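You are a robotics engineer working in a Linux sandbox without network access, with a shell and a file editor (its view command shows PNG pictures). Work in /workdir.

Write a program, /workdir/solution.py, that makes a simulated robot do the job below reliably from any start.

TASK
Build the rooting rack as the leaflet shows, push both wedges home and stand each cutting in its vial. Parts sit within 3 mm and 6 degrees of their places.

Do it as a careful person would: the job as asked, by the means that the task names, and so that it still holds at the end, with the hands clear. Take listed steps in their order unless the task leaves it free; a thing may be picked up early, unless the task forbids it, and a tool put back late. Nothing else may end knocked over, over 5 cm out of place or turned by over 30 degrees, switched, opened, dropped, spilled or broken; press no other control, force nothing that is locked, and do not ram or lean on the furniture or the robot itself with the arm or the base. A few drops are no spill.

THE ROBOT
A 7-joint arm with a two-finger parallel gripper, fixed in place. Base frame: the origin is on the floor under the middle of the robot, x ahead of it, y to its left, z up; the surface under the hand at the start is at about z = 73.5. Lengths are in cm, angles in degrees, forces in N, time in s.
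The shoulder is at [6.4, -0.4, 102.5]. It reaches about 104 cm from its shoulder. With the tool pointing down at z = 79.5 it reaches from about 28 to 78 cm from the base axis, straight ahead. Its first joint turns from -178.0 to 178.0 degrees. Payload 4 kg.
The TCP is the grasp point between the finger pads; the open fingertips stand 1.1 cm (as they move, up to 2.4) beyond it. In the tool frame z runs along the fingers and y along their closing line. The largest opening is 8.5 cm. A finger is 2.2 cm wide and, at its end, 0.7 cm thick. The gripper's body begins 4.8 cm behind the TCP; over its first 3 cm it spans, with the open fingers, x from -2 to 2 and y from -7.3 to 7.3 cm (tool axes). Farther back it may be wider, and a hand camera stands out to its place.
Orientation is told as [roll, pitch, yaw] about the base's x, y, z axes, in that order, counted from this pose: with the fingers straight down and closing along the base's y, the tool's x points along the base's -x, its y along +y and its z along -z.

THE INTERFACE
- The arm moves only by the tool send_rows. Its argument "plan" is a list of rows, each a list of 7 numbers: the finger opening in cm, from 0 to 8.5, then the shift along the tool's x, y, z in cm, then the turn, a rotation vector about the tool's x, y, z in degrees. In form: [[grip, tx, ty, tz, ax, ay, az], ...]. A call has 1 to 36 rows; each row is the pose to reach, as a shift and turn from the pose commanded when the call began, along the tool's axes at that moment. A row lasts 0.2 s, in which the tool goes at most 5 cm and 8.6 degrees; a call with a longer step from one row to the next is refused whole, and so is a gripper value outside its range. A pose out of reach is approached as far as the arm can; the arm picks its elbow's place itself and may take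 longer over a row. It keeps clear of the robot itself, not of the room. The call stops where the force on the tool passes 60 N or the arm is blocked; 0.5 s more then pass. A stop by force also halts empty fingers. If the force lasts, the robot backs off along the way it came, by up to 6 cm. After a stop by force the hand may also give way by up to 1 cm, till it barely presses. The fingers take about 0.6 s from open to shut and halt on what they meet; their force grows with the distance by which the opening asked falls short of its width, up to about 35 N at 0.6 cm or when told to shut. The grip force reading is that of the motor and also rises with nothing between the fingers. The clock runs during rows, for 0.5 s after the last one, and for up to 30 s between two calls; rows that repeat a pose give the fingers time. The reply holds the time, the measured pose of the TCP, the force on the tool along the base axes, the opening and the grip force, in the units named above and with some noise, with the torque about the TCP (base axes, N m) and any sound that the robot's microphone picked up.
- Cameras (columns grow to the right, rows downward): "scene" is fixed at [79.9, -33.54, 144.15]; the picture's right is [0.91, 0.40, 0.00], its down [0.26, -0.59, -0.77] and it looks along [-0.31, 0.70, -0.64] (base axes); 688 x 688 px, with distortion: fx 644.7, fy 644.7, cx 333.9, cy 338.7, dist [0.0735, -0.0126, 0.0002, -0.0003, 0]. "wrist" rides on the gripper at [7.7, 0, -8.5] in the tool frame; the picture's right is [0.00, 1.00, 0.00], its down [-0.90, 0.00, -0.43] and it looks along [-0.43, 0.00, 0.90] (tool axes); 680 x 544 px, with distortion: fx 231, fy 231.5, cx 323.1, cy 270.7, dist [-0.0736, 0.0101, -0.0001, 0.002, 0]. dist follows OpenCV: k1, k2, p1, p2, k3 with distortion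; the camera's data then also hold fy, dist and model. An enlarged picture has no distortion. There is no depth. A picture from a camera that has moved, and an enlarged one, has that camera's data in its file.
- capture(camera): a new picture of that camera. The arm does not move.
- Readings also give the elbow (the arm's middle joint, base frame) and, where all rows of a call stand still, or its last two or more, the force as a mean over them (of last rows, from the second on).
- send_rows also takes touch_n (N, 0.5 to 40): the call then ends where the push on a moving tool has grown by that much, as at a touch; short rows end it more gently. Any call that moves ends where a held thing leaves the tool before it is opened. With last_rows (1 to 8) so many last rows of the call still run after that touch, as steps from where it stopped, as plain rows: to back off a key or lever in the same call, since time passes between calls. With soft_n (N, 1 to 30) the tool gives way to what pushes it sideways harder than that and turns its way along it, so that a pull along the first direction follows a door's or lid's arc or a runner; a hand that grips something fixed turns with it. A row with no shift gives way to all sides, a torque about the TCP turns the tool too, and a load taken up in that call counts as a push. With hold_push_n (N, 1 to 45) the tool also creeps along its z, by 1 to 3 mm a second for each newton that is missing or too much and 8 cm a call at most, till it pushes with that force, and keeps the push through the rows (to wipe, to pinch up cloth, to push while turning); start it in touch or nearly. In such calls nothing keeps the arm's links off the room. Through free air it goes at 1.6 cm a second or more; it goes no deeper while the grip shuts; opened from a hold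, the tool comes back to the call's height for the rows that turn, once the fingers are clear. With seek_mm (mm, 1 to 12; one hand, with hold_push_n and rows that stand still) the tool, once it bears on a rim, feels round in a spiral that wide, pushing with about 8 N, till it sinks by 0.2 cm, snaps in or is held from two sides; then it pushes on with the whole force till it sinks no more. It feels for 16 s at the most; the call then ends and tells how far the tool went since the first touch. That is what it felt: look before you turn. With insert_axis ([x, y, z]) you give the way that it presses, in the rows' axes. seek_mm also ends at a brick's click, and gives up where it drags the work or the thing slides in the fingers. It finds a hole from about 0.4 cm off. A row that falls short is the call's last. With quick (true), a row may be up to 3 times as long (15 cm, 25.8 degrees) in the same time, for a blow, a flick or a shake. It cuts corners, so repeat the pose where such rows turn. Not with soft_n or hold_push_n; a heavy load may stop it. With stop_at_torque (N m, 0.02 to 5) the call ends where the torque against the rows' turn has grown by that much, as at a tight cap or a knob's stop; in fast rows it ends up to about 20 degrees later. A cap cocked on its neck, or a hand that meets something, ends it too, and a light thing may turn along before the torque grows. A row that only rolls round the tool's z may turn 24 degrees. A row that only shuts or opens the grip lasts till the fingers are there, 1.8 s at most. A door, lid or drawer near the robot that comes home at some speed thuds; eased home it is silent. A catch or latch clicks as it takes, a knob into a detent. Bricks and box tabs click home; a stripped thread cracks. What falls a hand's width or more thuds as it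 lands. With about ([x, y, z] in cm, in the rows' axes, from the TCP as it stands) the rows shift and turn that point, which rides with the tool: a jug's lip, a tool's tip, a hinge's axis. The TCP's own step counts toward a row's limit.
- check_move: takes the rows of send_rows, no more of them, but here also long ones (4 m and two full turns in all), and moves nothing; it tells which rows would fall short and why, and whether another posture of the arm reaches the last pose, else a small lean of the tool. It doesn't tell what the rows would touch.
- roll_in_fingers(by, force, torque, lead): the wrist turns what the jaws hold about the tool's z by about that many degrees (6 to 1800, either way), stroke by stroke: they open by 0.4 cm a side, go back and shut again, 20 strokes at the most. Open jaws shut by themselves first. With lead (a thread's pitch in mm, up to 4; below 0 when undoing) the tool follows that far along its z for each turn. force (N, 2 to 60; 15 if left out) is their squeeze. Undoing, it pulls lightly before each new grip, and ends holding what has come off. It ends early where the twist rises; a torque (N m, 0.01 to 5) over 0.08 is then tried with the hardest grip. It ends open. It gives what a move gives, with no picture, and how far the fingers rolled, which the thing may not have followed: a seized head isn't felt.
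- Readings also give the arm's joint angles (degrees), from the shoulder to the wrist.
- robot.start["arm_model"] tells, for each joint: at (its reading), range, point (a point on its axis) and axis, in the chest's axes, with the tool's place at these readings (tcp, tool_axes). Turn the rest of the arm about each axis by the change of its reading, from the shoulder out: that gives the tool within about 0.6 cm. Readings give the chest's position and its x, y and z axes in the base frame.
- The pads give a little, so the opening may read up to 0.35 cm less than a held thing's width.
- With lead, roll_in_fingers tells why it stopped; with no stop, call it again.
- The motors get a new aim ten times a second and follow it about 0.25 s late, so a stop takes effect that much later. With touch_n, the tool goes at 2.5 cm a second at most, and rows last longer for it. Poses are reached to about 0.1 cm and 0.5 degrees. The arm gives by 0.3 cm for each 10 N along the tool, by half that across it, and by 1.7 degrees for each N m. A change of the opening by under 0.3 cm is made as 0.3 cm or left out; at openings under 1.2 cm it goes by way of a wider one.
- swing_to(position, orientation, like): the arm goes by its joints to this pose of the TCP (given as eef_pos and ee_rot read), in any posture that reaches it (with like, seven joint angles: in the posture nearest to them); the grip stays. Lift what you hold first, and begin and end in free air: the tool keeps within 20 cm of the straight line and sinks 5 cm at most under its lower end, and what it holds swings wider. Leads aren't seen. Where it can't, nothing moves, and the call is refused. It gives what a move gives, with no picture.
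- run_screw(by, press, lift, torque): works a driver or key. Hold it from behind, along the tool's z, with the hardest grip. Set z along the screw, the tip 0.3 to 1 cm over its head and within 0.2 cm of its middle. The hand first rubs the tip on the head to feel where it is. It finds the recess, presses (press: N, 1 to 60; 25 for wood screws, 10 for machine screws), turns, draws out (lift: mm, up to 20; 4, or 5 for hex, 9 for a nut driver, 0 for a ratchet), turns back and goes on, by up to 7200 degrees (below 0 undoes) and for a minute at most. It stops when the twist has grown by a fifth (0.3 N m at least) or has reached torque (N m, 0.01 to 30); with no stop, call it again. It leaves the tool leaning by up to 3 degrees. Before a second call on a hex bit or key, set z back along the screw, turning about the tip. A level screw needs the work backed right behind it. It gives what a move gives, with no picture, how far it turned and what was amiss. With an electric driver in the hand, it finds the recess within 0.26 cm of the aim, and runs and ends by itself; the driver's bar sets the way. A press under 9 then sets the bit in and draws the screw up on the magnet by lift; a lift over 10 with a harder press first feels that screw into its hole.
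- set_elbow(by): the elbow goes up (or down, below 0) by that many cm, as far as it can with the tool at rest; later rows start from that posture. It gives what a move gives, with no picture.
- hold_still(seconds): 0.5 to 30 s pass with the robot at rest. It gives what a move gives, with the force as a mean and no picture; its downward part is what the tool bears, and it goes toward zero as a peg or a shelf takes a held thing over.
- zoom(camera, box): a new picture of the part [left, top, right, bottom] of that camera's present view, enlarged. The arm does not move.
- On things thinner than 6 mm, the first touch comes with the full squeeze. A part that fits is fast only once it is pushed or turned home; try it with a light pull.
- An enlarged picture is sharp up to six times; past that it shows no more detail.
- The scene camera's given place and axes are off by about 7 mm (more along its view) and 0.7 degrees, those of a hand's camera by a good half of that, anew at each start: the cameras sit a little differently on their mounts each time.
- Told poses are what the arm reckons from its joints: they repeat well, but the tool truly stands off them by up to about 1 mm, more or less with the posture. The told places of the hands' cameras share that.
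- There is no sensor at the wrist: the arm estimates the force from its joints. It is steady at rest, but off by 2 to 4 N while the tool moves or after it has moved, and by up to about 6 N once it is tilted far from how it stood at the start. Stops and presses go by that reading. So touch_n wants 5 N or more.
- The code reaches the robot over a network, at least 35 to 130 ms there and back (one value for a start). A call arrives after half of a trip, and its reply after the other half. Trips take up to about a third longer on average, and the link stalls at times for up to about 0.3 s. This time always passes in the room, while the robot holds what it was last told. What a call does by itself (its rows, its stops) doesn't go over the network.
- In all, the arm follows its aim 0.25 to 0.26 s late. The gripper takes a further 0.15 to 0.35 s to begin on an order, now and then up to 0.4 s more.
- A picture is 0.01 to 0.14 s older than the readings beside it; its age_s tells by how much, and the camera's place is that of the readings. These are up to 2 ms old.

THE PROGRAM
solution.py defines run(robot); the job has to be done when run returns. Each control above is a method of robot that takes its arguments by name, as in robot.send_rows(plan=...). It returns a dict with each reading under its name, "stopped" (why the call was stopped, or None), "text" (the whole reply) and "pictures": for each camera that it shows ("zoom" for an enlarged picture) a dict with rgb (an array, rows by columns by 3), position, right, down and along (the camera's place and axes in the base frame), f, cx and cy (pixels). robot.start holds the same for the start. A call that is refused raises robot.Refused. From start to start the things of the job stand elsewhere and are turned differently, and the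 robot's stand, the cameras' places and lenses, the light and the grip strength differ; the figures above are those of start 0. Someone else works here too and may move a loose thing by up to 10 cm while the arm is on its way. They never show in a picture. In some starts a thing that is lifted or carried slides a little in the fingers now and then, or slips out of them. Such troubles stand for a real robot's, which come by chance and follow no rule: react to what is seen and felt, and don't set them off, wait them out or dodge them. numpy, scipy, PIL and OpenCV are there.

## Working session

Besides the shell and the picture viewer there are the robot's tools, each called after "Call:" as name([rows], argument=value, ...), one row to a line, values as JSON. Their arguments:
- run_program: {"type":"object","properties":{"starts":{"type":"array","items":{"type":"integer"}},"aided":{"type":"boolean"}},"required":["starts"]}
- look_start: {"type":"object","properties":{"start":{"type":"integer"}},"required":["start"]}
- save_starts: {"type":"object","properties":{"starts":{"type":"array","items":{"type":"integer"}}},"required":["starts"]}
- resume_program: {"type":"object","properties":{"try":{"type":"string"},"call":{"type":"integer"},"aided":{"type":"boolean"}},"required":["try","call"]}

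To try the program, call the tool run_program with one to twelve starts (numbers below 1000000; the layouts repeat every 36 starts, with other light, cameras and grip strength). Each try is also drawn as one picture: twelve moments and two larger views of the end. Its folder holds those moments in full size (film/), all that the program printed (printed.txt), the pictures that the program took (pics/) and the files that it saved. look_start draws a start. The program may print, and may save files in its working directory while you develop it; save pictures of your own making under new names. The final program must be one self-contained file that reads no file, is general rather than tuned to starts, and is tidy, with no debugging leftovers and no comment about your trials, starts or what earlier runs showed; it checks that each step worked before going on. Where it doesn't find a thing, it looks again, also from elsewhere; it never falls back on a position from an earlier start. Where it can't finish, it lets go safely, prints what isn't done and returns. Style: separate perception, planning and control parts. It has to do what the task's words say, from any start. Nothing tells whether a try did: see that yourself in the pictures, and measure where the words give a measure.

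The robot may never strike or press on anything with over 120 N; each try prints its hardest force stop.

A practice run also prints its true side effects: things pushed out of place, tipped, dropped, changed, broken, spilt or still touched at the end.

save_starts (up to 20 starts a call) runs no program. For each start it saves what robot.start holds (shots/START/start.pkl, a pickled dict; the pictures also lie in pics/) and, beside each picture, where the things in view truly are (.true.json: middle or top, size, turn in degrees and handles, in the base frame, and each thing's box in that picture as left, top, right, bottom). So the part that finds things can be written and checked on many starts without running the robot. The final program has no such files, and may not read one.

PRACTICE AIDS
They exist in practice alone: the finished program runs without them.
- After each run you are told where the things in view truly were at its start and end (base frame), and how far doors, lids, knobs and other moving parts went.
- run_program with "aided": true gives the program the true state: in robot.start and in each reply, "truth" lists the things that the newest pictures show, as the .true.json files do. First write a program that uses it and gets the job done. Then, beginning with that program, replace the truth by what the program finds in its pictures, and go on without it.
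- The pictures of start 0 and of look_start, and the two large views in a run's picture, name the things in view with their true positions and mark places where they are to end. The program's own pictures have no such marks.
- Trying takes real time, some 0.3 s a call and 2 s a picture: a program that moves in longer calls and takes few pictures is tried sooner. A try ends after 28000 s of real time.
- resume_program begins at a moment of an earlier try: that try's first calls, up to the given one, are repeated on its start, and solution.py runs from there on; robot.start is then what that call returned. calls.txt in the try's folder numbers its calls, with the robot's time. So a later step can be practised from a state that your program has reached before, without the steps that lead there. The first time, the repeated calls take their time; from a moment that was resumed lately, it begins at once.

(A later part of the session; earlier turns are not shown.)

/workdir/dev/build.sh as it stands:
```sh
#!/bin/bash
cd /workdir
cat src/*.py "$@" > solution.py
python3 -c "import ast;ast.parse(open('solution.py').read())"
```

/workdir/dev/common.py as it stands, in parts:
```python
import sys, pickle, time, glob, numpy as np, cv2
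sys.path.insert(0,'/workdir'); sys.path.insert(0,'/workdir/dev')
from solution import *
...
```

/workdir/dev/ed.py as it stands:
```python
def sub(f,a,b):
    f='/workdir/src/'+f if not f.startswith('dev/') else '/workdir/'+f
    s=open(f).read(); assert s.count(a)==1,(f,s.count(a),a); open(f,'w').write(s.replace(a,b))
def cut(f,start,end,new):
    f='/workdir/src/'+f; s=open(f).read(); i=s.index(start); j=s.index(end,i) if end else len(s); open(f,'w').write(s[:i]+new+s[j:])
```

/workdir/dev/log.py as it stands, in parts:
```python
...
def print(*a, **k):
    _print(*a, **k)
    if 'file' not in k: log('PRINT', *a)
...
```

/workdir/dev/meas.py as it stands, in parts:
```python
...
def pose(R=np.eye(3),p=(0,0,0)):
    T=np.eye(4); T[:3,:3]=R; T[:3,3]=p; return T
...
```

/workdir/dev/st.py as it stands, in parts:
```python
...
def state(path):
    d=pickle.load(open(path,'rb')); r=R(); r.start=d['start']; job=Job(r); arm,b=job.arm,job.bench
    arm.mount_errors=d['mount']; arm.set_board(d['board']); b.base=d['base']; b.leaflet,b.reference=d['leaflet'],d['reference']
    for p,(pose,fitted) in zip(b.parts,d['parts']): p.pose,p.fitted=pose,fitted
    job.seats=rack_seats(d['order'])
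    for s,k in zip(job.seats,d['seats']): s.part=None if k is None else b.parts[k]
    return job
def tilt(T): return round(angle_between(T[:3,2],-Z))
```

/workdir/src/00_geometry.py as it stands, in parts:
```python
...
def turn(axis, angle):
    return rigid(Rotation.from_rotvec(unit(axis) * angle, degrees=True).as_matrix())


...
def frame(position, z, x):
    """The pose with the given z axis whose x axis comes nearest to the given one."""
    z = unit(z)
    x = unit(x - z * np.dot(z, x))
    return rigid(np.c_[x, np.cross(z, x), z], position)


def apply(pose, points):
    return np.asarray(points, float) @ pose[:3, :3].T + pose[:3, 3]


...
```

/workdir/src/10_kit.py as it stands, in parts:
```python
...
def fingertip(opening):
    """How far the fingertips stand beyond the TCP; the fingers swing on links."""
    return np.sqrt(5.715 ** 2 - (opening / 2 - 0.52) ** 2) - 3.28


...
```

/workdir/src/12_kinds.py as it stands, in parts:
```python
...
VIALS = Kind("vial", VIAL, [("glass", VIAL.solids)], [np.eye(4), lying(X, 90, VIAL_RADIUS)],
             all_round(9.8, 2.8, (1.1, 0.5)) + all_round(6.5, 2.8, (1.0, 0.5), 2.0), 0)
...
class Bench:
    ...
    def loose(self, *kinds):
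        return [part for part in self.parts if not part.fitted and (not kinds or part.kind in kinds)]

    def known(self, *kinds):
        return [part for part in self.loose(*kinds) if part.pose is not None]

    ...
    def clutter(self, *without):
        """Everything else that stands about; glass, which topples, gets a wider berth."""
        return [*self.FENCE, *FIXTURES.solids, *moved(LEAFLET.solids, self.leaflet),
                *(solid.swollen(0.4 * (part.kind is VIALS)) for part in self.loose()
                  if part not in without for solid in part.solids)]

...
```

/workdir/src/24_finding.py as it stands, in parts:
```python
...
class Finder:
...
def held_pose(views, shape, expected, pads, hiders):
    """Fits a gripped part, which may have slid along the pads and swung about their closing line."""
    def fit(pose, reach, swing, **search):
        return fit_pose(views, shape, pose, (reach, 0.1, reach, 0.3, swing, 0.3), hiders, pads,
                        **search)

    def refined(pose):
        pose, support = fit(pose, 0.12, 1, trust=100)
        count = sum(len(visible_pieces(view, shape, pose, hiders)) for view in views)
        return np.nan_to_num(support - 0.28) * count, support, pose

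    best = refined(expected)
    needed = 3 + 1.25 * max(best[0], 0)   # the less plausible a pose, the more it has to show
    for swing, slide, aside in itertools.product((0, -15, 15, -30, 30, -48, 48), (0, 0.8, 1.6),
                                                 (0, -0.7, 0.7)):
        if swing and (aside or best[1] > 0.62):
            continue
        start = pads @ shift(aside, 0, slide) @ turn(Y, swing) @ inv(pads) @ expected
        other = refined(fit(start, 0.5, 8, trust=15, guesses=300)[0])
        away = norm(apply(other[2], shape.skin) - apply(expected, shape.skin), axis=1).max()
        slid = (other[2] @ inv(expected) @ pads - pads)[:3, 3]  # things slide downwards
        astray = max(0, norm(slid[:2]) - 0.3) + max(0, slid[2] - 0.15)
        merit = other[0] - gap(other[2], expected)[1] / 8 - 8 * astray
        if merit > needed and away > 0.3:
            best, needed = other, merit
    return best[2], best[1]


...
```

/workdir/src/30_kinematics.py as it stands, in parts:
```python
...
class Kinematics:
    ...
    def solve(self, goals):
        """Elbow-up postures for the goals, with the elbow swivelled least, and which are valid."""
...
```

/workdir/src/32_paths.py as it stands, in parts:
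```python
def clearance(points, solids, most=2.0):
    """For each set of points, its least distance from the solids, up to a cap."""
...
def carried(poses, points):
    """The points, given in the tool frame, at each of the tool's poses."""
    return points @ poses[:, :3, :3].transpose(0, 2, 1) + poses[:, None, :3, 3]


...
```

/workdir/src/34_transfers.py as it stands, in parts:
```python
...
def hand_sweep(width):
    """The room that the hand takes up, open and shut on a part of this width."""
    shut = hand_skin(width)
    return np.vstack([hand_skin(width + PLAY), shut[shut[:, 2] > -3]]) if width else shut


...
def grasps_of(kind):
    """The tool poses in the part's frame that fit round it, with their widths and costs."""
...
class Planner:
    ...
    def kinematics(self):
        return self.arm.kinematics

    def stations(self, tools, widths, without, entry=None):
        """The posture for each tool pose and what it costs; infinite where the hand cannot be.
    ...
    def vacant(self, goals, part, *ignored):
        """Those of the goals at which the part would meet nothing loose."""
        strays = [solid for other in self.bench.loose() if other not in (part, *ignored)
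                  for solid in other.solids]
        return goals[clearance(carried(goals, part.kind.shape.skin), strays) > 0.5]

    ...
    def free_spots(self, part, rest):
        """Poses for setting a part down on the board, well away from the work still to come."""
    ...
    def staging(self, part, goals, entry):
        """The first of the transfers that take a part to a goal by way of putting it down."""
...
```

```bash
cd /workdir; cat src/34_transfers.py; cat dev/st.py dev/log.py dev/t_wh.py dev/lg
```

```text
# ==================================================================================================
# Planning: grasps and transfers
# ==================================================================================================

PLAY = 1.2          # by so much the fingers open wider than a part
LOCKED = 3.0        # the width across a cheek and the head of a wedge that is home
REGRASP = 8.0       # the cost of putting a part down and taking it up again
AWKWARD = 9.0       # the cost from which a transfer is better made in two stages
WORKSPACE = box(BOARD_X, BOARD_Y, (-30, 25))


@lru_cache(maxsize=None)
def hand_sweep(width):
    """The room that the hand takes up, open and shut on a part of this width."""
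    shut = hand_skin(width)
    return np.vstack([hand_skin(width + PLAY), shut[shut[:, 2] > -3]]) if width else shut


@lru_cache(maxsize=None)
def grasps_of(kind):
    """The tool poses in the part's frame that fit round it, with their widths and costs."""
    grasps = []
    for pinch in kind.pinches:
        square = unit(np.cross(pinch.across, Z if pinch.across[2] == 0 else X))
        tools, costs = [], []
        for angle, side, (rank, depth) in itertools.product(
                range(0, 360, 10), (1, -1), enumerate(pinch.depths)):
            z = turn(pinch.across, angle)[:3, :3] @ square
            tools.append(frame(pinch.centre + (depth - fingertip(pinch.width)) * z, z,
                               side * np.cross(pinch.across, z)))
            costs.append(pinch.cost + 0.5 * rank)
        skin = hand_sweep(pinch.width)
        pads = (skin[:, 2] > -1.5) & (np.abs(skin[:, 1]) < pinch.width / 2 + 0.2)
        room = clearance(carried(np.array(tools), skin[~pads]), kind.shape.solids, 0.3)
        grasps += [(tool, pinch.width, cost)
                   for tool, cost, free in zip(tools, costs, room > 0.12) if free]
    return tuple(map(np.array, zip(*grasps)))


@dataclass
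class Transfer:
    """A way of taking a part to a goal."""
    part: Part
    grasp: np.ndarray       # the tool in the part's frame
    width: float
    goal: np.ndarray
    pick: np.ndarray        # the arm's postures at either end
    place: np.ndarray
    cost: float
    seat: Seat = None       # None for a move that only puts the part somewhere else


@dataclass
class Nudge:
    """A way of pushing a part that cannot be gripped where it lies, with the fingers shut."""
    part: Part
    tool: np.ndarray        # where the push starts, in the part's frame
    posture: np.ndarray
    stroke: np.ndarray      # how the tool moves from there
    goal: np.ndarray        # roughly where that takes the part


def first(options):
    """The first of the options that is not None, if any."""
    return next(filter(None, options), None)


def hover_height(tools, width):
    """How far over each tool pose the hand is clear of everything loose."""
    tips = np.array([(x, 0, fingertip(width)) for x in span(1.1)])
    return np.maximum(4.0, ABOVE_VIALS - carried(tools, tips)[..., 2].min(1))


class Planner:
    """Chooses grasps, and the moves that have to come first where a part cannot go directly."""

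    def __init__(self, arm, bench):
        self.arm, self.bench = arm, bench
        self.shunned = []   # tool poses at which the hand has been hindered
        self.staged = set()  # parts that have been put down again to spare the arm an awkward move

    @property
    def kinematics(self):
        return self.arm.kinematics

    def stations(self, tools, widths, without, entry=None):
        """The posture for each tool pose and what it costs; infinite where the hand cannot be.

        With an entry the pose is one of letting go: the hand comes that way and draws back.
        """
        postures, costs = np.zeros((len(tools), 7)), np.full(len(tools), np.inf)
        tilt = np.degrees(np.arccos(np.clip(-tools[:, 2, 2], -1, 1)))
        mishaps = sum(((np.abs(tools - pose) < (0.25, 0.25, 0.25, 1.5)).all((1, 2))
                       for pose in self.shunned), np.zeros(len(tools)))
        usable = (tilt < 82) & (np.abs(tools[:, 2, 1]) < (0.3 if entry is None else 1)) & (mishaps < 3)
        solids = self.bench.solids(*without)
        for width in set(widths):
            at, skin = np.flatnonzero(usable & (widths == width)), hand_sweep(width)
            room = np.ones(len(at))
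            ways = [(0 * Z, 0)] + ([] if entry is None else [(entry / 2, 0), (entry, 0), (0 * Z, 3)])
            for offset, back in ways:
                if len(at):
                    poses = shift(offset) @ tools[at] @ shift(0, 0, -back)
                    room = np.minimum(room, self.room(poses, skin, without))
                    at, room = at[room > 0.2], room[room > 0.2]
            if not len(at):
                continue
            postures[at], valid = self.kinematics.solve(tools[at])
            above = tools[at].copy()
            above[:, :3, 3] += (hover_height(above, width)[:, None] * Z if entry is None
                                else entry + 3 * Z)
            q, reached = self.kinematics.follow(above, postures[at], 6, tolerance=1.0 if entry is None else 0.1)
            valid &= (reached & (np.abs(q - postures[at]).max(1) < 40)
                      & (arm_clearance(self.kinematics, postures[at], solids) > 0.5))
            cost = (4 * (1 - room) ** 2 + (tilt[at] / 50) ** 2 + (tilt[at] / 70) ** 10 + 2 * mishaps[at]
                    + self.kinematics.strain(postures[at]) + self.kinematics.strain(q))
            costs[at] = np.where(valid, cost, np.inf)
        return postures, costs

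    def room(self, tools, skin, without):
        """The hand's clearance; the ground and the rack are better known than the rest."""
        points, bench = carried(tools, skin), self.bench
        return np.min([np.interp(clearance(points, bench.GROUND, 0.4), (0, 0.2, 0.4), (0, 0.2, 1)),
                       2.5 * clearance(points, bench.rack(*without), 0.4),
                       clearance(points, bench.clutter(*without), 1.0)], 0)

    def swing_cost(self, starts, ends):
        """Grows with the joints' travel, and as the hand strays from over the board on the way."""
        midway = self.kinematics.forward((starts + ends) / 2)[0][:, :3, 3]
        return np.abs(ends - starts).max(1) / 200 + WORKSPACE.distance(midway).clip(0) / 4

    def vacant(self, goals, part, *ignored):
        """Those of the goals at which the part would meet nothing loose."""
        strays = [solid for other in self.bench.loose() if other not in (part, *ignored)
                  for solid in other.solids]
        return goals[clearance(carried(goals, part.kind.shape.skin), strays) > 0.5]

    def transfers(self, part, goals, entry, ignored=()):
        """The ways of taking a part to one of the goals with a single grasp, best first."""
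        grasps, widths, costs = grasps_of(part.kind)
        without = part, *ignored
        goals = self.vacant(goals, *without)
        picks, pick_costs = self.stations(part.pose @ grasps, widths, without)
        ranked = [k for k in np.argsort(costs + pick_costs) if np.isfinite(pick_costs[k])]
        found = []
        while ranked and len(goals):
            if found and min(t.cost for t in found) < (costs + pick_costs)[ranked[0]] + 1.5:
                break
            batch, ranked = np.split(ranked, [max(8, 500 // len(goals))])
            k, j = np.array(list(itertools.product(batch, range(len(goals))))).T
            places, place_costs = self.stations(goals[j] @ grasps[k], widths[k], without, entry)
            total = (costs + pick_costs)[k] + place_costs + self.swing_cost(picks[k], places)
            found += [Transfer(part, grasps[k[i]], widths[k[i]], goals[j[i]], picks[k[i]], places[i],
                               total[i]) for i in np.flatnonzero(np.isfinite(total))]
            ranked = list(ranked)
        return sorted(found, key=lambda transfer: transfer.cost)

    def free_spots(self, part, rest):
        """Poses for setting a part down on the board, well away from the work still to come."""
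        places = ground_grid((-40, 40), (-20, 4), 0, 2.0).reshape(-1, 3)
        centred = shift(-apply(rest, part.kind.shape.skin.mean(0)) * (1, 1, 0)) @ rest
        things = [s for s in self.bench.solids(part) if s not in self.bench.GROUND]
        needed = [*BASE.solids, *(solid for other in self.bench.loose(CHEEKS, SLATES, RAILS, WEDGES, VIALS)
                                  if other is not part for solid in other.solids)]
        merit = (0.5 * np.minimum(distance_from(needed, places + Z), 10)
                 - 0.3 * np.abs(norm((places - self.kinematics.shoulder)[:, :2], axis=1) - 50).clip(10))
        spots = []
        for yaw in range(0, 360, 30):
            poses = np.array([shift(place) @ turn(Z, yaw) @ centred for place in places])
            points = carried(poses, part.kind.shape.skin[::3])
            room = clearance(points, things, 4.0)
            inside = box(BOARD_X, BOARD_Y, span(99)).distance(points).max(1) < -1.0
            score = np.where(inside & (room > 0.8), merit + room, -np.inf)
            for _ in range(2):
                best = np.argmax(score)
                if np.isfinite(score[best]):
                    spots.append(poses[best])
                score[norm(places - places[best], axis=1) < 8] = -np.inf
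        return np.array(spots).reshape(-1, 4, 4)

    def aside(self, part, depth=1):
        """A transfer that gets a part out of the way, or first one that hinders this."""
        rest = max(part.kind.rests, key=lambda rest: rest[2, :3] @ part.pose[2, :3])
        spots = self.free_spots(part, rest)
        spots = spots[norm(spots[:, :3, 3] - part.pose[:3, 3], axis=1) > 6]
        return (first(self.transfers(part, spots, Z))
                or (self.clearing(part, spots, Z, depth - 1) if depth and len(spots) else None))

    def blockers(self, part, goals, entry):
        """The loose things that have to make way before a part can go to one of the goals."""
        ends = np.array([part.points.mean(0), goals[0, :3, 3]])
        away = {other: distance_from(other.solids, ends).min()
                for other in self.bench.known(VIALS, WEDGES, *CUTTINGS.values()) if other is not part}
        suspects, enough = [other for other in sorted(away, key=away.get)[:4] if away[other] < 14], []
        if not suspects or not self.transfers(part, goals, entry, suspects):
            return
        for count in range(1, len(suspects) + 1):
            for group in itertools.combinations(suspects, count):
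                is_least = not any(smaller.issubset(group) for smaller in enough)
                if is_least and self.transfers(part, goals, entry, group):
                    enough.append(set(group))
                    yield from group

    def clearing(self, part, goals, entry, depth=1):
        """A transfer that takes away something loose that is in the way."""
        return first(self.aside(other, depth) for other in self.blockers(part, goals, entry))

    def staging(self, part, goals, entry):
        """The first of the transfers that take a part to a goal by way of putting it down."""
        grasps, widths, costs = grasps_of(part.kind)

        def costs_at(poses, entry=None):
            return np.array([self.stations(pose @ grasps, widths, [part], entry)[1] for pose in poses])

        at_start, goals = costs_at([part.pose]), self.vacant(goals, part)
        spots = np.concatenate([self.free_spots(part, rest) for rest in part.kind.rests])
        if np.isinf(at_start).all() or not len(spots) or not len(goals):
            return None
        at_spot, onward = costs_at(spots), costs_at(goals, entry).min(0)
        for _ in range(3):  # what remains to do from each spot, and with each grasp
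            remains = (at_spot + costs + onward).min(1)
            onward = np.minimum(onward, (at_spot + REGRASP + remains[:, None]).min(0))
        total = (at_start + costs + at_spot).min(1) + remains
        return first(move for k in np.argsort(total) if total[k] < np.inf
                     for move in self.transfers(part, spots[[k]], Z))

    def pressing(self, seat, part):
        """The tool pose and posture in which the fingers hold a wedge's head against its cheek."""
        tools = np.array([
            self.bench.base @ seat.pose @ frame((-0.7, 0, 0.95 + 0.6 * abs(lean)), lean * Y - Z, side * Y)
            @ shift(0, 0, -fingertip(LOCKED)) for lean in np.linspace(-0.6, 0.6, 9) for side in (1, -1)])
        postures, costs = self.stations(tools, np.full(len(tools), LOCKED + 2), [part])
        best = np.argmin(costs + np.abs(postures - self.arm.joints).max(1) / 400)
        return (tools[best], postures[best]) if costs[best] < np.inf else None

    def pushers(self, part, middle, way):
        """Poses of the shut hand just behind a part that is to be pushed one way."""
        poses, backs = [], np.arange(0.8, 4, 0.2)
        outward = unit((middle - self.kinematics.shoulder) * (1, 1, 0))
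        for side, lean in itertools.product(range(0, 360, 90), (0, 0.15, 0.4)):
            tip = frame(middle + 0.4 * Z, lean * outward - Z, heading(bearing(way) + side))
            tools = np.array([shift(-back * way) @ tip @ shift(0, 0, -fingertip(0)) for back in backs])
            clear = clearance(carried(tools, hand_skin(0)), part.solids) > 0.14
            poses += [tools[np.argmax(clear)]] if clear.any() else []
        return np.array(poses).reshape(-1, 4, 4)

    def nudging(self, part):
        """A push that gets a part to where the fingers fit round it."""
        shape, (grasps, widths, costs) = part.kind.shape, grasps_of(part.kind)
        body = part.solids[0].pose[:3, 3]
        things = [solid for solid in self.bench.solids(part) if solid not in self.bench.GROUND]
        along = bearing(apply(part.pose, np.ptp(shape.skin, axis=0) ** 4) - part.pose[:3, 3])
        best = np.inf, None
        for angle, distance in itertools.product(range(0, 360, 30), (2.0, 3.5, 5.0)):
            way = heading(along + angle)
            path = np.array([shift(d * way) @ part.pose for d in np.linspace(0, distance, 6)])
            room = clearance(carried(path, shape.skin), things)
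            jam = max(0, min(room[0], 0) - room.min())
            tools = self.pushers(part, body, way)
            if jam > 0.8 or not len(tools):
                continue
            postures, start_costs = self.stations(tools, np.zeros(len(tools)), [part])
            stroke = (distance + 0.3) * way
            cost = start_costs + self.stations(shift(stroke) @ tools, np.zeros(len(tools)), [part])[1]
            k = np.argmin(cost)
            cost = cost[k] + 0.3 * distance + 6 * jam + abs(np.sin(np.radians(angle)))
            if cost < best[0]:
                cost += (costs + self.stations(path[-1] @ grasps, widths, [part])[1]).min()
            if cost < best[0]:
                best = cost, Nudge(part, inv(part.pose) @ tools[k], postures[k], stroke, path[-1])
        return best[1]

    def next_move(self, seat):
        """The next transfer or nudge towards filling the seat; None if there is none."""
        parts, goals = self.bench.known(seat.kind), seat.goals(self.bench.base)
        parts.sort(key=lambda part: norm(part.pose[:3, 3] - goals[0, :3, 3]))
        direct = []
        for move in filter(None, (first(self.transfers(part, goals, seat.entry)) for part in parts)):
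            direct.append(replace(move, seat=seat))
            if move.cost < AWKWARD or move.part in self.staged:
                return direct[-1]
        if direct:
            move = min(direct, key=lambda move: move.cost)
            self.staged.add(move.part)
            staging = self.staging(move.part, goals, seat.entry)
            return staging if staging and staging.cost < move.cost - 3 else move
        blockers = (other for part in parts for other in self.blockers(part, goals, seat.entry))
        return (first(helper(part, goals, seat.entry)
                      for helper in (self.clearing, self.staging) for part in parts)
                or first(self.nudging(part) for part in itertools.chain(blockers, parts)
                         if part.kind is not VIALS))

    def onward(self, move, goals=None, drop=0.0):
        """The best way on with the grasp that the hand has; None if there is none."""
        if goals is None:
            goals = move.seat.goals(self.bench.base) if move.seat else move.goal[None]
        tools, entry = shift(drop * Z) @ goals @ move.grasp, move.seat.entry if move.seat else Z
        places, costs = self.stations(tools, np.full(len(goals), move.width), [move.part], entry)
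        best = np.argmin(costs + 2 * self.swing_cost(self.arm.joints, places))
        return replace(move, goal=goals[best], place=places[best]) if costs[best] < np.inf else None

    def retreat(self, move):
        """A way of putting down the part in the hand; at a pinch, back where it was taken up."""
        back = replace(move, seat=None, goal=move.part.hints[0], place=move.pick)
        spots = np.concatenate([self.free_spots(move.part, rest) for rest in move.part.kind.rests])
        return first(self.onward(back, spots, drop) for drop in (0, 0.8, 1.6) if len(spots)) or back


from common import *
def state(path):
    d=pickle.load(open(path,'rb')); r=R(); r.start=d['start']; job=Job(r); arm,b=job.arm,job.bench
    arm.mount_errors=d['mount']; arm.set_board(d['board']); b.base=d['base']; b.leaflet,b.reference=d['leaflet'],d['reference']
    for p,(pose,fitted) in zip(b.parts,d['parts']): p.pose,p.fitted=pose,fitted
    job.seats=rack_seats(d['order'])
    for s,k in zip(job.seats,d['seats']): s.part=None if k is None else b.parts[k]
    return job
def tilt(T): return round(angle_between(T[:3,2],-Z))


# ---- development logging (not part of the final program) ----
import pickle, time, traceback, sys, copy
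np.set_printoptions(suppress=True, linewidth=200, precision=2)
_LOG = open('log.txt', 'w'); _T0 = time.time(); _S = dict(n=0, job=None, truth=None); _FITS = []
def log(*a):
    print(f"#{_S['n']}", *a, file=_LOG, flush=True)
class _Spy:
    def __init__(self, robot): self._r = robot; self.start = robot.start; self.Refused = robot.Refused
    def __getattr__(self, name):
        f = getattr(self._r, name)
        def call(**k):
            try: r = f(**k)
            except self.Refused as e:
                log('REFUSED', name, str(e)[:150]); raise
            _S['n'] += 1
            for p in r.get('pictures', {}).values(): p['call'] = _S['n']; _S.setdefault('pics', []).append(_S['n'])
            if 'truth' in r and r.get('pictures'): _S['truth'] = r['truth']
            if 'eef_pos' in r:
                arm = _S['job'].arm; T = inv(arm.board) @ told_tool(r)
                snd = [l[:80] for l in r['text'].replace('heard: \n','heard: ').split('\n') if 'sound' in l or 'heard' in l]
                log(f"  {name[:5]} n{len(k.get('plan', []))}", {a: b for a, b in k.items() if a not in ('plan', 'position', 'orientation', 'like')} or '', f"t{r['t']:.0f}", T[:3, 3], 'F', np.round(arm.board[:3, :3].T @ r['force'], 1), 'g', r['grip_width'], r['grasp_force'], (r['stopped'] or '')[:70], *snd)
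            return r
        return call
_vi = View.__init__
def _view_init(self, picture, *a):
    _vi(self, picture, *a); self.call = picture.get('call', 0)
View.__init__ = _view_init
def _light(v):
    w = copy.copy(v); w.rgb = None; return w.__dict__
_fp = fit_pose
_NAMES = {id(globals()[n]): n for n in 'BASE CHEEK SLATE RAIL WEDGE VIAL CUTTING LEAFLET LANDMARKS'.split()}
def fit_pose(views, shape, pose, spread, hiders=(), axes=None, **k):
    out, s = _fp(views, shape, pose, spread, hiders, axes, **k)
    chain = [sys._getframe(i).f_code.co_name for i in (1, 2, 3, 4, 5)]
    if 'find' not in chain and 'held_pose' not in chain:
        A = pose if axes is None else axes
        who = next(c for c in chain if c not in ('settle_pose', '<listcomp>', '<genexpr>', 'best_fit', '<lambda>', 'fit'))
        log(' fit', who, _NAMES.get(id(shape), 'rack'), [v.call for v in views][:4], untwist(inv(A) @ out @ inv(pose) @ A), f's{s:.2f}', 'at', out[:3, 3])
        _FITS.append(dict(who=who, shape=_NAMES.get(id(shape)) or shape.edges, views=[_light(v) for v in views], pose=pose, spread=spread, hiders=[(h.pose, h.half, h.is_round) for h in hiders], axes=axes, out=out, s=s, k=k))
    return out, s
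_hp = held_pose
def held_pose(views, shape, pose, A, hiders):
    out, s = _hp(views, shape, pose, A, hiders)
    log(' held', _NAMES.get(id(shape)), [v.call for v in views][:4], untwist(inv(A) @ out @ inv(pose) @ A), f's{s:.2f}', 'at', out[:3, 3])
    _FITS.append(dict(who='in_hand', shape=_NAMES.get(id(shape)), views=[_light(v) for v in views], pose=pose, spread=None, hiders=[(h.pose, h.half, h.is_round) for h in hiders], axes=A, out=out, s=s, k={}))
    return out, s
_ff = Finder.find
def _find(self, kind, *a):
    p, s = _ff(self, kind, *a); log(' found', kind.name, None if p is None else (p[:3, 3], p[:3, 2]), round(s, 2)); return p, s
Finder.find = _find
_nm = Planner.next_move
def _next(self, seat):
    m = _nm(self, seat)
    if isinstance(m, Nudge): log('PLAN nudge', m.part.kind.name, m.part.pose[:3, 3], m.stroke); return m
    f = m and bool(m.seat); tl = lambda T: round(angle_between(T[:3, 2], -Z))
    log('PLAN', seat.name, m and (m.part.kind.name, m.part.pose[:3, 3], '>', m.goal[:3, 3], f, m.width, tl(m.part.pose @ m.grasp), tl(m.goal @ m.grasp), round(m.cost, 1)))
    return m
Planner.next_move = _next
_st = Job.step
def _step(self, seat):
    b = self.bench
    if not self.hand.move: pickle.dump(dict(n=_S['n'], start={k: v for k, v in self.arm.robot.start.items() if k != 'pictures'}, board=self.arm.board, mount=self.arm.mount_errors, opening=self.arm.opening,
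                     base=b.base, leaflet=b.leaflet, reference=b.reference, parts=[(p.pose, p.fitted) for p in b.parts], order=[s.name.split()[0] for s in self.seats[-4:]],
                     seats=[b.parts.index(s.part) if s.part else None for s in self.seats]), open(f"state{_S['n']}.pkl", 'wb'))
    log('STEP', seat.name, 'real', round(time.time() - _T0))
    return _st(self, seat)
Job.step = _step
_cs = colour_share
def colour_share(views, part, *a):
    r = _cs(views, part, *a); log(' share', sys._getframe(1).f_code.co_name, part.kind.name, round(float(r), 2)); return r
_se = Scout.check_seated
def _seated(self, seat, part, place):
    try: _se(self, seat, part, place)
    finally: log('SEATED', seat.name, part.pose is not None and np.array(seat.miss(self.bench.base, part.pose)))
Scout.check_seated = _seated
def restore(robot, path):
    d = pickle.load(open(path, 'rb')); now = robot.start
    robot.start = d['start']
    job = _S['job'] = Job(robot); arm, b = job.arm, job.bench
    arm.reading, arm.mount_errors, arm.opening = now, d['mount'] if isinstance(d['mount'], dict) else dict(wrist=d['mount'], scene=np.eye(4)), d['opening']; arm.set_board(d['board'])
    b.base = d.get('base', np.eye(4))
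    b.leaflet, b.reference = d['leaflet'], d['reference']
    for p, (pose, fitted) in zip(b.parts, d['parts']): p.pose, p.fitted = pose, fitted
    job.seats = rack_seats(d['order'])
    for s, k in zip(job.seats, d['seats']): s.part = None if k is None else b.parts[k]
    _S['n'] = d['n']; arm.told_aim = told_tool(now)
    return job
def main(robot):
    job = _S['job'] = Job(robot); job.run()
_print = print
def print(*a, **k):
    _print(*a, **k)
    if 'file' not in k: log('PRINT', *a)
def run(robot):
    try: main(_Spy(robot))
    except Exception: print(traceback.format_exc()[-900:])
    pickle.dump(_FITS, open('fits.pkl', 'wb')); pickle.dump(_S.get('pics', []), open('piccalls.pkl', 'wb'))
    print('calls', _S['n'], 'real', round(time.time() - _T0), 't', _S['job'].arm.reading['t'])

def resume(robot, path):
    job = restore(robot, path)
    job.scout.survey = lambda: None; seats = job.seats; globals()['rack_seats'] = lambda o: seats; fl = job.fill
    job.fill = lambda seat: seat.part or fl(seat); job.run()
from common import *
from multiprocessing import Pool
KIND=sys.argv[1]
def cases(run):
    F=load_fits(run); out=[]; n=9
    for f in F:
        if f['who']=='confirm': n=0
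        if f['who']=='in_hand' and f['name']==KIND:
            n+=1
            if n==1: rel=inv(f['axes'])@f['pose']
            if n<=4: out.append((f,f['axes']@rel,n))
    return out
def work(run):
    res=[]
    for f,exp,n in cases(run):
        V=f['get'](); A=f['axes']; o,s=held_pose(V,f['shape'],exp,A,f['hiders']); d=untwist(inv(A)@o@inv(exp)@A)[[0,2,4]]
        res.append((run[1:3]+'_'+run[9:],f['calls'][0],n,d,s))
    return res
if __name__=='__main__':
    runs=[os.path.basename(p) for a in sys.argv[2:] for p in sorted(glob.glob(f'runs/{a}*'))]
    R=sum(Pool(2).map(work,runs,1),[]); D=np.array([[*r[3],r[4]] for r in R])
    print(len(R),'med',np.median(D,0),'p80',np.percentile(np.abs(D),80,0),'s p5',np.percentile(D[:,3],5))
    for r in R:
        if np.abs(r[3][:2]).max()>0.17 or abs(r[3][2])>2 or r[4]<0.3: print(*r[:4],round(r[4],2))
#!/bin/bash
# lg RUN from to [all]
awk -v a=$2 -v b=$3 '{n=substr($1,2)+0; if(n>=a&&n<=b)print}' /workdir/runs/$1/log.txt | if [ -z "$4" ]; then grep -v " fit follow_rack\| fit at_rack\| share \|STEP"; else cat; fi | sed 's/np.float64//g; s/array//g; s/  */ /g' | cut -c1-170
```

```bash
cd /workdir; python3 - <<'E'
import sys; sys.path.insert(0,'/workdir/dev')
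from ed import *
sub('24_finding.py','''    best = refined(expected)
    needed = 3 + 1.25 * max(best[0], 0)   # the less plausible a pose, the more it has to show
''','''    def bar(*rivals):  # the less plausible a pose, the more it has to show
        return 3 + 1.25 * max(0, *(rival[0] for rival in rivals))

    still, eased = refined(expected), refined(fit(expected, 0.25, 3, trust=30)[0])
    best, needed = eased if eased[0] > bar(still) else still, bar(still, eased)
''')
E
dev/build.sh; time OMP_NUM_THREADS=1 dev/py dev/t_wh.py WEDGE 051 050_start14 050_start15 050_start18; grep -n "PLAN\|PRINT\|found vial" runs/051_start15/log.txt | sed 's/np.float64//g; s/array//g; s/  */ /g' | cut -c1-170 | tail -42
```

```text
89 med [0.   0.01 0.   0.5 ] p80 [0.04 0.03 0.12 0.56] s p5 0.369902449325046
51_14 188 2 [-0.09  0.24  0.8 ] 0.51
51_14 194 3 [-0.17  0.22  0.66] 0.41
51_16 242 3 [-0.08  0.26  0.55] 0.58
51_18 238 3 [-0.02  0.22  0.35] 0.62
51_19 425 3 [-0.06 -0.03  0.11] 0.25
50_18 213 3 [-0.03  0.24  0.44] 0.58
567:#408 PRINT vial 4: no vial is to be had
584:#428 found vial (([-24.36, 21.6 , 0.5 ]), ([ 0.01, -1. , 0. ])) 0.44
587:#428 PLAN vial 4 ('vial', ([-24.36, 21.6 , 0.5 ]), '>', ([9.6, 0. , 0.8]), True, (2.8), 50, 40, (5.2))
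596:#432 PRINT vial 4: the vial lies otherwise than it seemed
599:#433 PLAN vial 4 None
600:#433 PRINT vial 4: no vial is to be had
617:#453 found vial (([-24.41, 21.59, 0.5 ]), ([ 0.02, -1. , 0. ])) 0.47
620:#453 PLAN vial 4 ('vial', ([-24.41, 21.59, 0.5 ]), '>', ([9.6, 0. , 0.8]), True, (2.8), 50, 40, (4.3))
629:#457 PRINT vial 4: the vial lies otherwise than it seemed
632:#458 PLAN vial 4 None
633:#458 PRINT vial 4: no vial is to be had
650:#478 found vial (([-24.32, 21.58, 0.5 ]), ([ 0.01, -1. , 0. ])) 0.43
653:#478 PLAN vial 4 ('vial', ([-24.32, 21.58, 0.5 ]), '>', ([9.6, 0. , 0.8]), True, (2.8), 50, 40, (5.2))
663:#483 PRINT vial 4: the vial lies otherwise than it seemed
666:#484 PLAN vial 4 None
667:#484 PRINT vial 4: no vial is to be had
684:#504 found vial (([-24.42, 21.59, 0.5 ]), ([ 0.03, -1. , 0. ])) 0.45
687:#504 PLAN vial 4 ('vial', ([-24.42, 21.59, 0.5 ]), '>', ([9.6, 0. , 0.8]), True, (2.8), 50, 40, (4.3))
696:#508 PRINT vial 4: the vial lies otherwise than it seemed
699:#509 PLAN vial 4 None
700:#509 PRINT vial 4: no vial is to be had
717:#529 found vial (([-24.4, 21.6, 0.5]), ([ 0.03, -1. , 0. ])) 0.47
720:#529 PLAN vial 4 ('vial', ([-24.4, 21.6, 0.5]), '>', ([9.6, 0. , 0.8]), True, (2.8), 50, 40, (4.3))
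729:#533 PRINT vial 4: the vial lies otherwise than it seemed
732:#534 PLAN vial 4 None
733:#534 PRINT vial 4: no vial is to be had
750:#554 found vial (([-24.34, 21.54, 0.5 ]), ([ 0.02, -1. , 0. ])) 0.44
753:#554 PLAN vial 4 ('vial', ([-24.34, 21.54, 0.5 ]), '>', ([9.6, 0. , 0.8]), True, (2.8), 50, 40, (4.3))
762:#558 PRINT vial 4: the vial lies otherwise than it seemed
765:#559 PLAN vial 4 None
766:#559 PRINT vial 4: no vial is to be had
783:#579 found vial (([-24.42, 21.59, 0.5 ]), ([ 0.03, -1. , 0. ])) 0.47
786:#579 PLAN vial 4 ('vial', ([-24.42, 21.59, 0.5 ]), '>', ([9.6, 0. , 0.8]), True, (2.8), 50, 40, (4.3))
795:#583 PRINT vial 4: the vial lies otherwise than it seemed
798:#584 PLAN vial 4 None
799:#584 PRINT vial 4: no vial is to be had
816:#604 found vial (([-24.44, 21.55, 0.5 ]), ([ 0.03, -1. , 0. ])) 0.44
819:#604 PLAN vial 4 ('vial', ([-24.44, 21.55, 0.5 ]), '>', ([9.6, 0. , 0.8]), True, (2.8), 50, 40, (4.3))
828:#608 PRINT vial 4: the vial lies otherwise than it seemed
830:#609 PRINT Giving up: the vial 4 could not be fitted.
833:#611 PRINT Not done: vial 4, purple cutting, green cutting, red cutting, yellow cutting
834:#611 PRINT calls 611 real 1146 t 1003.4
real	1m9.996s
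user	2m16.834s
sys	0m0.526s
```

```bash
cd /workdir; grep -n "PLAN vial 4\|PRINT\|found vial" runs/051_start15/log.txt | sed 's/np.float64//g; s/array//g; s/  */ /g' | cut -c1-170 | head -24; grep -n "PLAN vial" runs/050_start15/log.txt | sed 's/np.float64//g; s/array//g; s/  */ /g' | cut -c1-170; ls runs/051_start15/state*; cat > dev/t_x.py <<'E'
from st import *
import time
job=state('runs/051_start15/state433.pkl'); b=job.bench; P=job.planner
seat=next(s for s in job.seats if not s.part); print(seat.name)
for p in b.loose(): print(p.kind.name, None if p.pose is None else (p.pose[:3,3],p.pose[:3,2]))
part=b.known(VIALS)[0]
grasps,widths,costs=grasps_of(VIALS)
t=time.time()
_,c=P.stations(part.pose@grasps,widths,[part]); ok=np.isfinite(c); print(ok.sum(),len(c),time.time()-t)
for k in np.argsort(c+costs)[:12]: print(grasps[k][:3,3],grasps[k][:3,2],tilt(part.pose@grasps[k]),c[k],costs[k])
goals=seat.goals(b.base); print('vacant',len(P.vacant(goals,part)))
on=np.array([P.stations(g@grasps,widths,[part],seat.entry)[1] for g in goals]).min(0); print(np.isfinite(on).sum(), np.isfinite(on+c).sum())
for r in VIALS.rests:
    sp=P.free_spots(part,r); print(len(sp), [ (np.round(s[:2,3]), np.isfinite(P.stations(s@grasps,widths,[part])[1]+c).sum()) for s in sp])
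print(P.staging(part,goals,seat.entry), time.time()-t)
E
OMP_NUM_THREADS=1 dev/py dev/t_x.py
```

```text
21:#25 found vial (([-37.29, -21.65, 0. ]), ([0., 0., 1.])) 0.51
22:#25 found vial (([-24.42, 21.58, 0.5 ]), ([ 0.03, -1. , 0. ])) 0.45
23:#25 found vial (([-34. , -14.24, 0. ]), ([0., 0., 1.])) 0.42
24:#25 found vial (([-18.99, -9.23, 0. ]), ([0., 0., 1.])) 0.42
471:#338 PRINT vial 2: the vial lies otherwise than it seemed
566:#408 PLAN vial 4 None
567:#408 PRINT vial 4: no vial is to be had
584:#428 found vial (([-24.36, 21.6 , 0.5 ]), ([ 0.01, -1. , 0. ])) 0.44
587:#428 PLAN vial 4 ('vial', ([-24.36, 21.6 , 0.5 ]), '>', ([9.6, 0. , 0.8]), True, (2.8), 50, 40, (5.2))
596:#432 PRINT vial 4: the vial lies otherwise than it seemed
599:#433 PLAN vial 4 None
600:#433 PRINT vial 4: no vial is to be had
617:#453 found vial (([-24.41, 21.59, 0.5 ]), ([ 0.02, -1. , 0. ])) 0.47
620:#453 PLAN vial 4 ('vial', ([-24.41, 21.59, 0.5 ]), '>', ([9.6, 0. , 0.8]), True, (2.8), 50, 40, (4.3))
629:#457 PRINT vial 4: the vial lies otherwise than it seemed
632:#458 PLAN vial 4 None
633:#458 PRINT vial 4: no vial is to be had
650:#478 found vial (([-24.32, 21.58, 0.5 ]), ([ 0.01, -1. , 0. ])) 0.43
653:#478 PLAN vial 4 ('vial', ([-24.32, 21.58, 0.5 ]), '>', ([9.6, 0. , 0.8]), True, (2.8), 50, 40, (5.2))
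663:#483 PRINT vial 4: the vial lies otherwise than it seemed
666:#484 PLAN vial 4 None
667:#484 PRINT vial 4: no vial is to be had
684:#504 found vial (([-24.42, 21.59, 0.5 ]), ([ 0.03, -1. , 0. ])) 0.45
687:#504 PLAN vial 4 ('vial', ([-24.42, 21.59, 0.5 ]), '>', ([9.6, 0. , 0.8]), True, (2.8), 50, 40, (4.3))
425:#308 PLAN vial 1 ('vial', ([-18.99, -9.26, 0. ]), '>', ([-9.6, 0. , 0.8]), True, (2.8), 0, 0, (0.1))
471:#342 PLAN vial 2 ('vial', ([-24.4 , 21.62, 0.5 ]), '>', ([-3.2, 0. , 0.8]), True, (2.8), 30, 60, (3.0))
484:#348 PLAN vial 2 ('vial', ([-34.03, -14.23, 0. ]), '>', ([-3.2, 0. , 0.8]), True, (2.8), 0, 0, (0.2))
615:#452 PLAN vial 2 ('vial', ([-16., -18., 0.]), '>', ([-2.97, -0.64, 0.8 ]), True, (2.8), 0, 0, (0.1))
744:#555 PLAN vial 2 ('vial', ([30., -0., 0.]), '>', ([-2.97, -0.64, 0.8 ]), True, (2.8), 0, 0, (0.2))
876:#658 PLAN vial 2 ('vial', ([-16., -18., 0.]), '>', ([-2.97, -0.64, 0.8 ]), True, (2.8), 0, 0, (0.1))
1005:#761 PLAN vial 2 ('vial', ([30., 0., 0.]), '>', ([-2.97, -0.64, 0.8 ]), True, (2.8), 0, 0, (0.2))
1137:#864 PLAN vial 2 ('vial', ([30., 0., 0.]), '>', ([-2.97, -0.64, 0.8 ]), True, (2.8), 0, 0, (0.2))
1269:#967 PLAN vial 2 ('vial', ([30., 0., 0.]), '>', ([-2.97, -0.64, 0.8 ]), True, (2.8), 0, 0, (0.2))
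1307:#997 PLAN vial 2 ('vial', ([29.98, 0.25, -0.01]), '>', ([-2.97, -0.64, 0.8 ]), True, (2.8), 1, 0, (0.2))
runs/051_start15/state119.pkl
runs/051_start15/state154.pkl
runs/051_start15/state195.pkl
runs/051_start15/state230.pkl
runs/051_start15/state241.pkl
runs/051_start15/state25.pkl
runs/051_start15/state277.pkl
runs/051_start15/state288.pkl
runs/051_start15/state300.pkl
runs/051_start15/state333.pkl
runs/051_start15/state339.pkl
runs/051_start15/state373.pkl
runs/051_start15/state408.pkl
runs/051_start15/state409.pkl
runs/051_start15/state433.pkl
runs/051_start15/state434.pkl
runs/051_start15/state458.pkl
runs/051_start15/state459.pkl
runs/051_start15/state484.pkl
runs/051_start15/state485.pkl
runs/051_start15/state509.pkl
runs/051_start15/state510.pkl
runs/051_start15/state534.pkl
runs/051_start15/state535.pkl
runs/051_start15/state559.pkl
runs/051_start15/state560.pkl
runs/051_start15/state584.pkl
runs/051_start15/state585.pkl
runs/051_start15/state59.pkl
runs/051_start15/state84.pkl
vial 4
vial (array([-24.21,  10.66,   0.5 ]), array([-0.02,  1.  , -0.  ]))
purple cutting (array([22.67,  8.92,  1.51]), array([ 0.98, -0.18, -0.06]))
green cutting (array([38.18,  3.26,  1.55]), array([-0.86, -0.5 , -0.1 ]))
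red cutting (array([ 40.32, -12.39,   1.73]), array([ 0.94, -0.23, -0.26]))
yellow cutting (array([ 41.36, -21.41,   1.64]), array([-0.25,  0.95, -0.15]))
0 2856 0.17741632461547852
[0.   1.27 9.8 ] [ 0. -1.  0.] 180 inf 0.0
[0.   1.87 9.8 ] [ 0. -1.  0.] 180 inf 0.5
[0.   1.27 9.8 ] [ 0. -1.  0.] 180 inf 0.0
[0.   1.87 9.8 ] [ 0. -1.  0.] 180 inf 0.5
[ 0.    1.25 10.02] [ 0.   -0.98 -0.17] 170 inf 0.0
[ 0.    1.84 10.12] [ 0.   -0.98 -0.17] 170 inf 0.5
[ 0.    1.25 10.02] [ 0.   -0.98 -0.17] 170 inf 0.0
[ 0.    1.84 10.12] [ 0.   -0.98 -0.17] 170 inf 0.5
[ 0.    1.19 10.23] [ 0.   -0.94 -0.34] 160 inf 0.0
[ 0.    1.75 10.44] [ 0.   -0.94 -0.34] 160 inf 0.5
[ 0.    1.19 10.23] [ 0.   -0.94 -0.34] 160 inf 0.0
[ 0.    1.75 10.44] [ 0.   -0.94 -0.34] 160 inf 0.5
vacant 24
480 0
24 [(array([-40., -20.]), np.int64(0)), (array([-16., -18.]), np.int64(0)), (array([-40., -20.]), np.int64(0)), (array([-16., -18.]), np.int64(0)), (array([-40., -20.]), np.int64(0)), (array([-16., -18.]), np.int64(0)), (array([-40., -20.]), np.int64(0)), (array([-16., -18.]), np.int64(0)), (array([-40., -20.]), np.int64(0)), (array([-16., -18.]), np.int64(0)), (array([-40., -20.]), np.int64(0)), (array([-16., -18.]), np.int64(0)), (array([-40., -20.]), np.int64(0)), (array([-16., -18.]), np.int64(0)), (array([-40., -20.]), np.int64(0)), (array([-16., -18.]), np.int64(0)), (array([-40., -20.]), np.int64(0)), (array([-16., -18.]), np.int64(0)), (array([-40., -20.]), np.int64(0)), (array([-16., -18.]), np.int64(0)), (array([-40., -20.]), np.int64(0)), (array([-16., -18.]), np.int64(0)), (array([-40., -20.]), np.int64(0)), (array([-16., -18.]), np.int64(0))]
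24 [(array([-40., -10.]), np.int64(0)), (array([-16., -10.]), np.int64(0)), (array([ 11., -11.]), np.int64(0)), (array([-17., -11.]), np.int64(0)), (array([  9., -11.]), np.int64(0)), (array([-19., -13.]), np.int64(0)), (array([-20., -16.]), np.int64(0)), (array([  8., -16.]), np.int64(0)), (array([ 11., -17.]), np.int64(0)), (array([-21., -21.]), np.int64(0)), (array([-17., -21.]), np.int64(0)), (array([ 13., -21.]), np.int64(0)), (array([-40., -22.]), np.int64(0)), (array([-16., -22.]), np.int64(0)), (array([ 17., -19.]), np.int64(0)), (array([-11., -21.]), np.int64(0)), (array([ 19., -17.]), np.int64(0)), (array([-11., -17.]), np.int64(0)), (array([ -8., -16.]), np.int64(0)), (array([ 20., -16.]), np.int64(0)), (array([-11., -15.]), np.int64(0)), (array([ 21., -11.]), np.int64(0)), (array([-11., -11.]), np.int64(0)), (array([ 19., -11.]), np.int64(0))]
None 56.47360825538635
```

```bash
cd /workdir; cat > dev/t_x.py <<'E'
from st import *
import time
job=state('runs/051_start15/state433.pkl'); b=job.bench; P=job.planner
part=b.known(VIALS)[0]; print('leaflet',b.leaflet[:3,3],b.leaflet[:3,0], 'shoulder',P.kinematics.shoulder)
for z in (9.8,6.5,5,3.5,2):
  for lean in (-50,-30,-10,0,10,30,50):
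    c=apply(part.pose,np.array([0,0,z])); out=[]
    for side in (1,-1):
        zz=turn(X,lean)[:3,:3]@-Z
        T=frame(c+(1.0-fingertip(2.8))*zz,zz,side*Y if 0 else side*np.cross(X,zz))
        skin=hand_sweep(2.8); pts=carried(T[None],skin)
        q,v=P.kinematics.solve(T[None])
        out.append((round(float(clearance(pts,b.GROUND,1)[0]),2),round(float(clearance(pts,b.clutter(part),2)[0]),2),bool(v[0]),round(float(P.stations(T[None],np.array([2.8]),[part])[1][0]),1)))
    print(z,lean,out)
E
OMP_NUM_THREADS=1 dev/py dev/t_x.py; ls runs/051_start15/ | head -20; ls runs/051_start15/pics | sed -n 1,3p
```

```text
leaflet [-0.78 15.71 -0.33] [ 1.   -0.02  0.  ] shoulder [  3.32 -53.95  28.18]
9.8 -50 [(0.0, 1.0, False, inf), (0.0, 0.0, False, inf)]
9.8 -30 [(0.0, 0.0, False, inf), (0.0, 0.0, False, inf)]
9.8 -10 [(0.0, 0.0, False, inf), (0.0, 0.0, False, inf)]
9.8 0 [(0.0, 0.0, False, inf), (0.0, 0.0, False, inf)]
9.8 10 [(0.0, 0.0, False, inf), (0.0, 0.0, False, inf)]
9.8 30 [(0.0, 0.0, True, inf), (0.0, 0.0, True, inf)]
9.8 50 [(0.0, 0.0, True, inf), (0.0, 0.0, True, inf)]
6.5 -50 [(0.0, 0.0, False, inf), (0.0, 0.0, False, inf)]
6.5 -30 [(0.0, 0.0, False, inf), (0.0, 0.0, False, inf)]
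6.5 -10 [(0.0, 0.0, False, inf), (0.0, 0.0, False, inf)]
6.5 0 [(0.0, 0.0, False, inf), (0.0, 0.0, False, inf)]
6.5 10 [(0.0, 0.0, True, inf), (0.0, 0.0, True, inf)]
6.5 30 [(0.0, 0.0, True, inf), (0.0, 0.0, True, inf)]
6.5 50 [(0.0, 0.0, True, inf), (0.0, 0.0, True, inf)]
5 -50 [(0.0, 0.0, False, inf), (0.0, 0.0, False, inf)]
5 -30 [(0.0, 0.0, False, inf), (0.0, 0.0, False, inf)]
5 -10 [(0.0, 0.0, False, inf), (0.0, 0.0, False, inf)]
5 0 [(0.0, 0.0, False, inf), (0.0, 0.0, False, inf)]
5 10 [(0.0, 0.0, True, inf), (0.0, 0.0, True, inf)]
5 30 [(0.0, 0.0, True, inf), (0.0, 0.0, True, inf)]
5 50 [(0.0, 0.0, True, inf), (0.0, 0.0, True, inf)]
3.5 -50 [(0.0, 0.0, False, inf), (0.0, 0.0, False, inf)]
3.5 -30 [(0.0, 0.0, False, inf), (0.0, 0.0, False, inf)]
3.5 -10 [(0.0, 0.0, False, inf), (0.0, 0.0, False, inf)]
3.5 0 [(0.0, 0.0, False, inf), (0.0, 0.0, False, inf)]
3.5 10 [(0.0, 0.0, True, 2.0), (0.0, 0.0, True, 3.0)]
3.5 30 [(0.0, 0.0, True, inf), (0.0, 0.0, True, inf)]
3.5 50 [(0.0, 1.0, True, inf), (0.0, 0.0, True, inf)]
2 -50 [(0.0, 0.0, False, inf), (0.0, 0.0, False, inf)]
2 -30 [(0.0, 0.0, False, inf), (0.0, 0.0, False, inf)]
2 -10 [(0.0, 1.0, False, inf), (0.0, 1.0, False, inf)]
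2 0 [(0.0, 1.0, True, 1.5), (0.0, 2.0, True, 2.4)]
2 10 [(0.0, 2.0, True, 2.0), (0.0, 2.0, True, 2.9)]
2 30 [(0.0, 2.0, True, inf), (0.0, 2.0, True, inf)]
2 50 [(0.0, 1.0, True, inf), (0.0, 0.0, True, inf)]
calls.txt
film
film.png
fits.pkl
log.txt
piccalls.pkl
pics
printed.txt
solution.py
state119.pkl
state154.pkl
state195.pkl
state230.pkl
state241.pkl
state25.pkl
state277.pkl
state288.pkl
state300.pkl
state333.pkl
state339.pkl
000_scene.json
000_scene.png
000_wrist.json
```

Call:
look_start(start=15)

```text
t: 0.0
eef_pos: [35.56, 30.76, 102.61]
ee_rot: [0.0, 0.0, 0.0]
force: [0.0, 0.0, 0.0]
torque: [0.0, 0.0, 0.0]
grip_width: 8.53
grasp_force: 0.1
joint angles: [40.4, 17.7, -7.6, 89.2, 2.4, 73.3, 131.7]
elbow: [16.0, 7.81, 142.61]
chest position: [-0.01, -0.01, 102.48]
chest axes: [[1.0, 0.0, 0.0], [0.0, 1.0, 0.0], [0.0, 0.0, 1.0]]
pictures: runs/052_start15/pics/000_scene.png, runs/052_start15/pics/000_wrist.png
```

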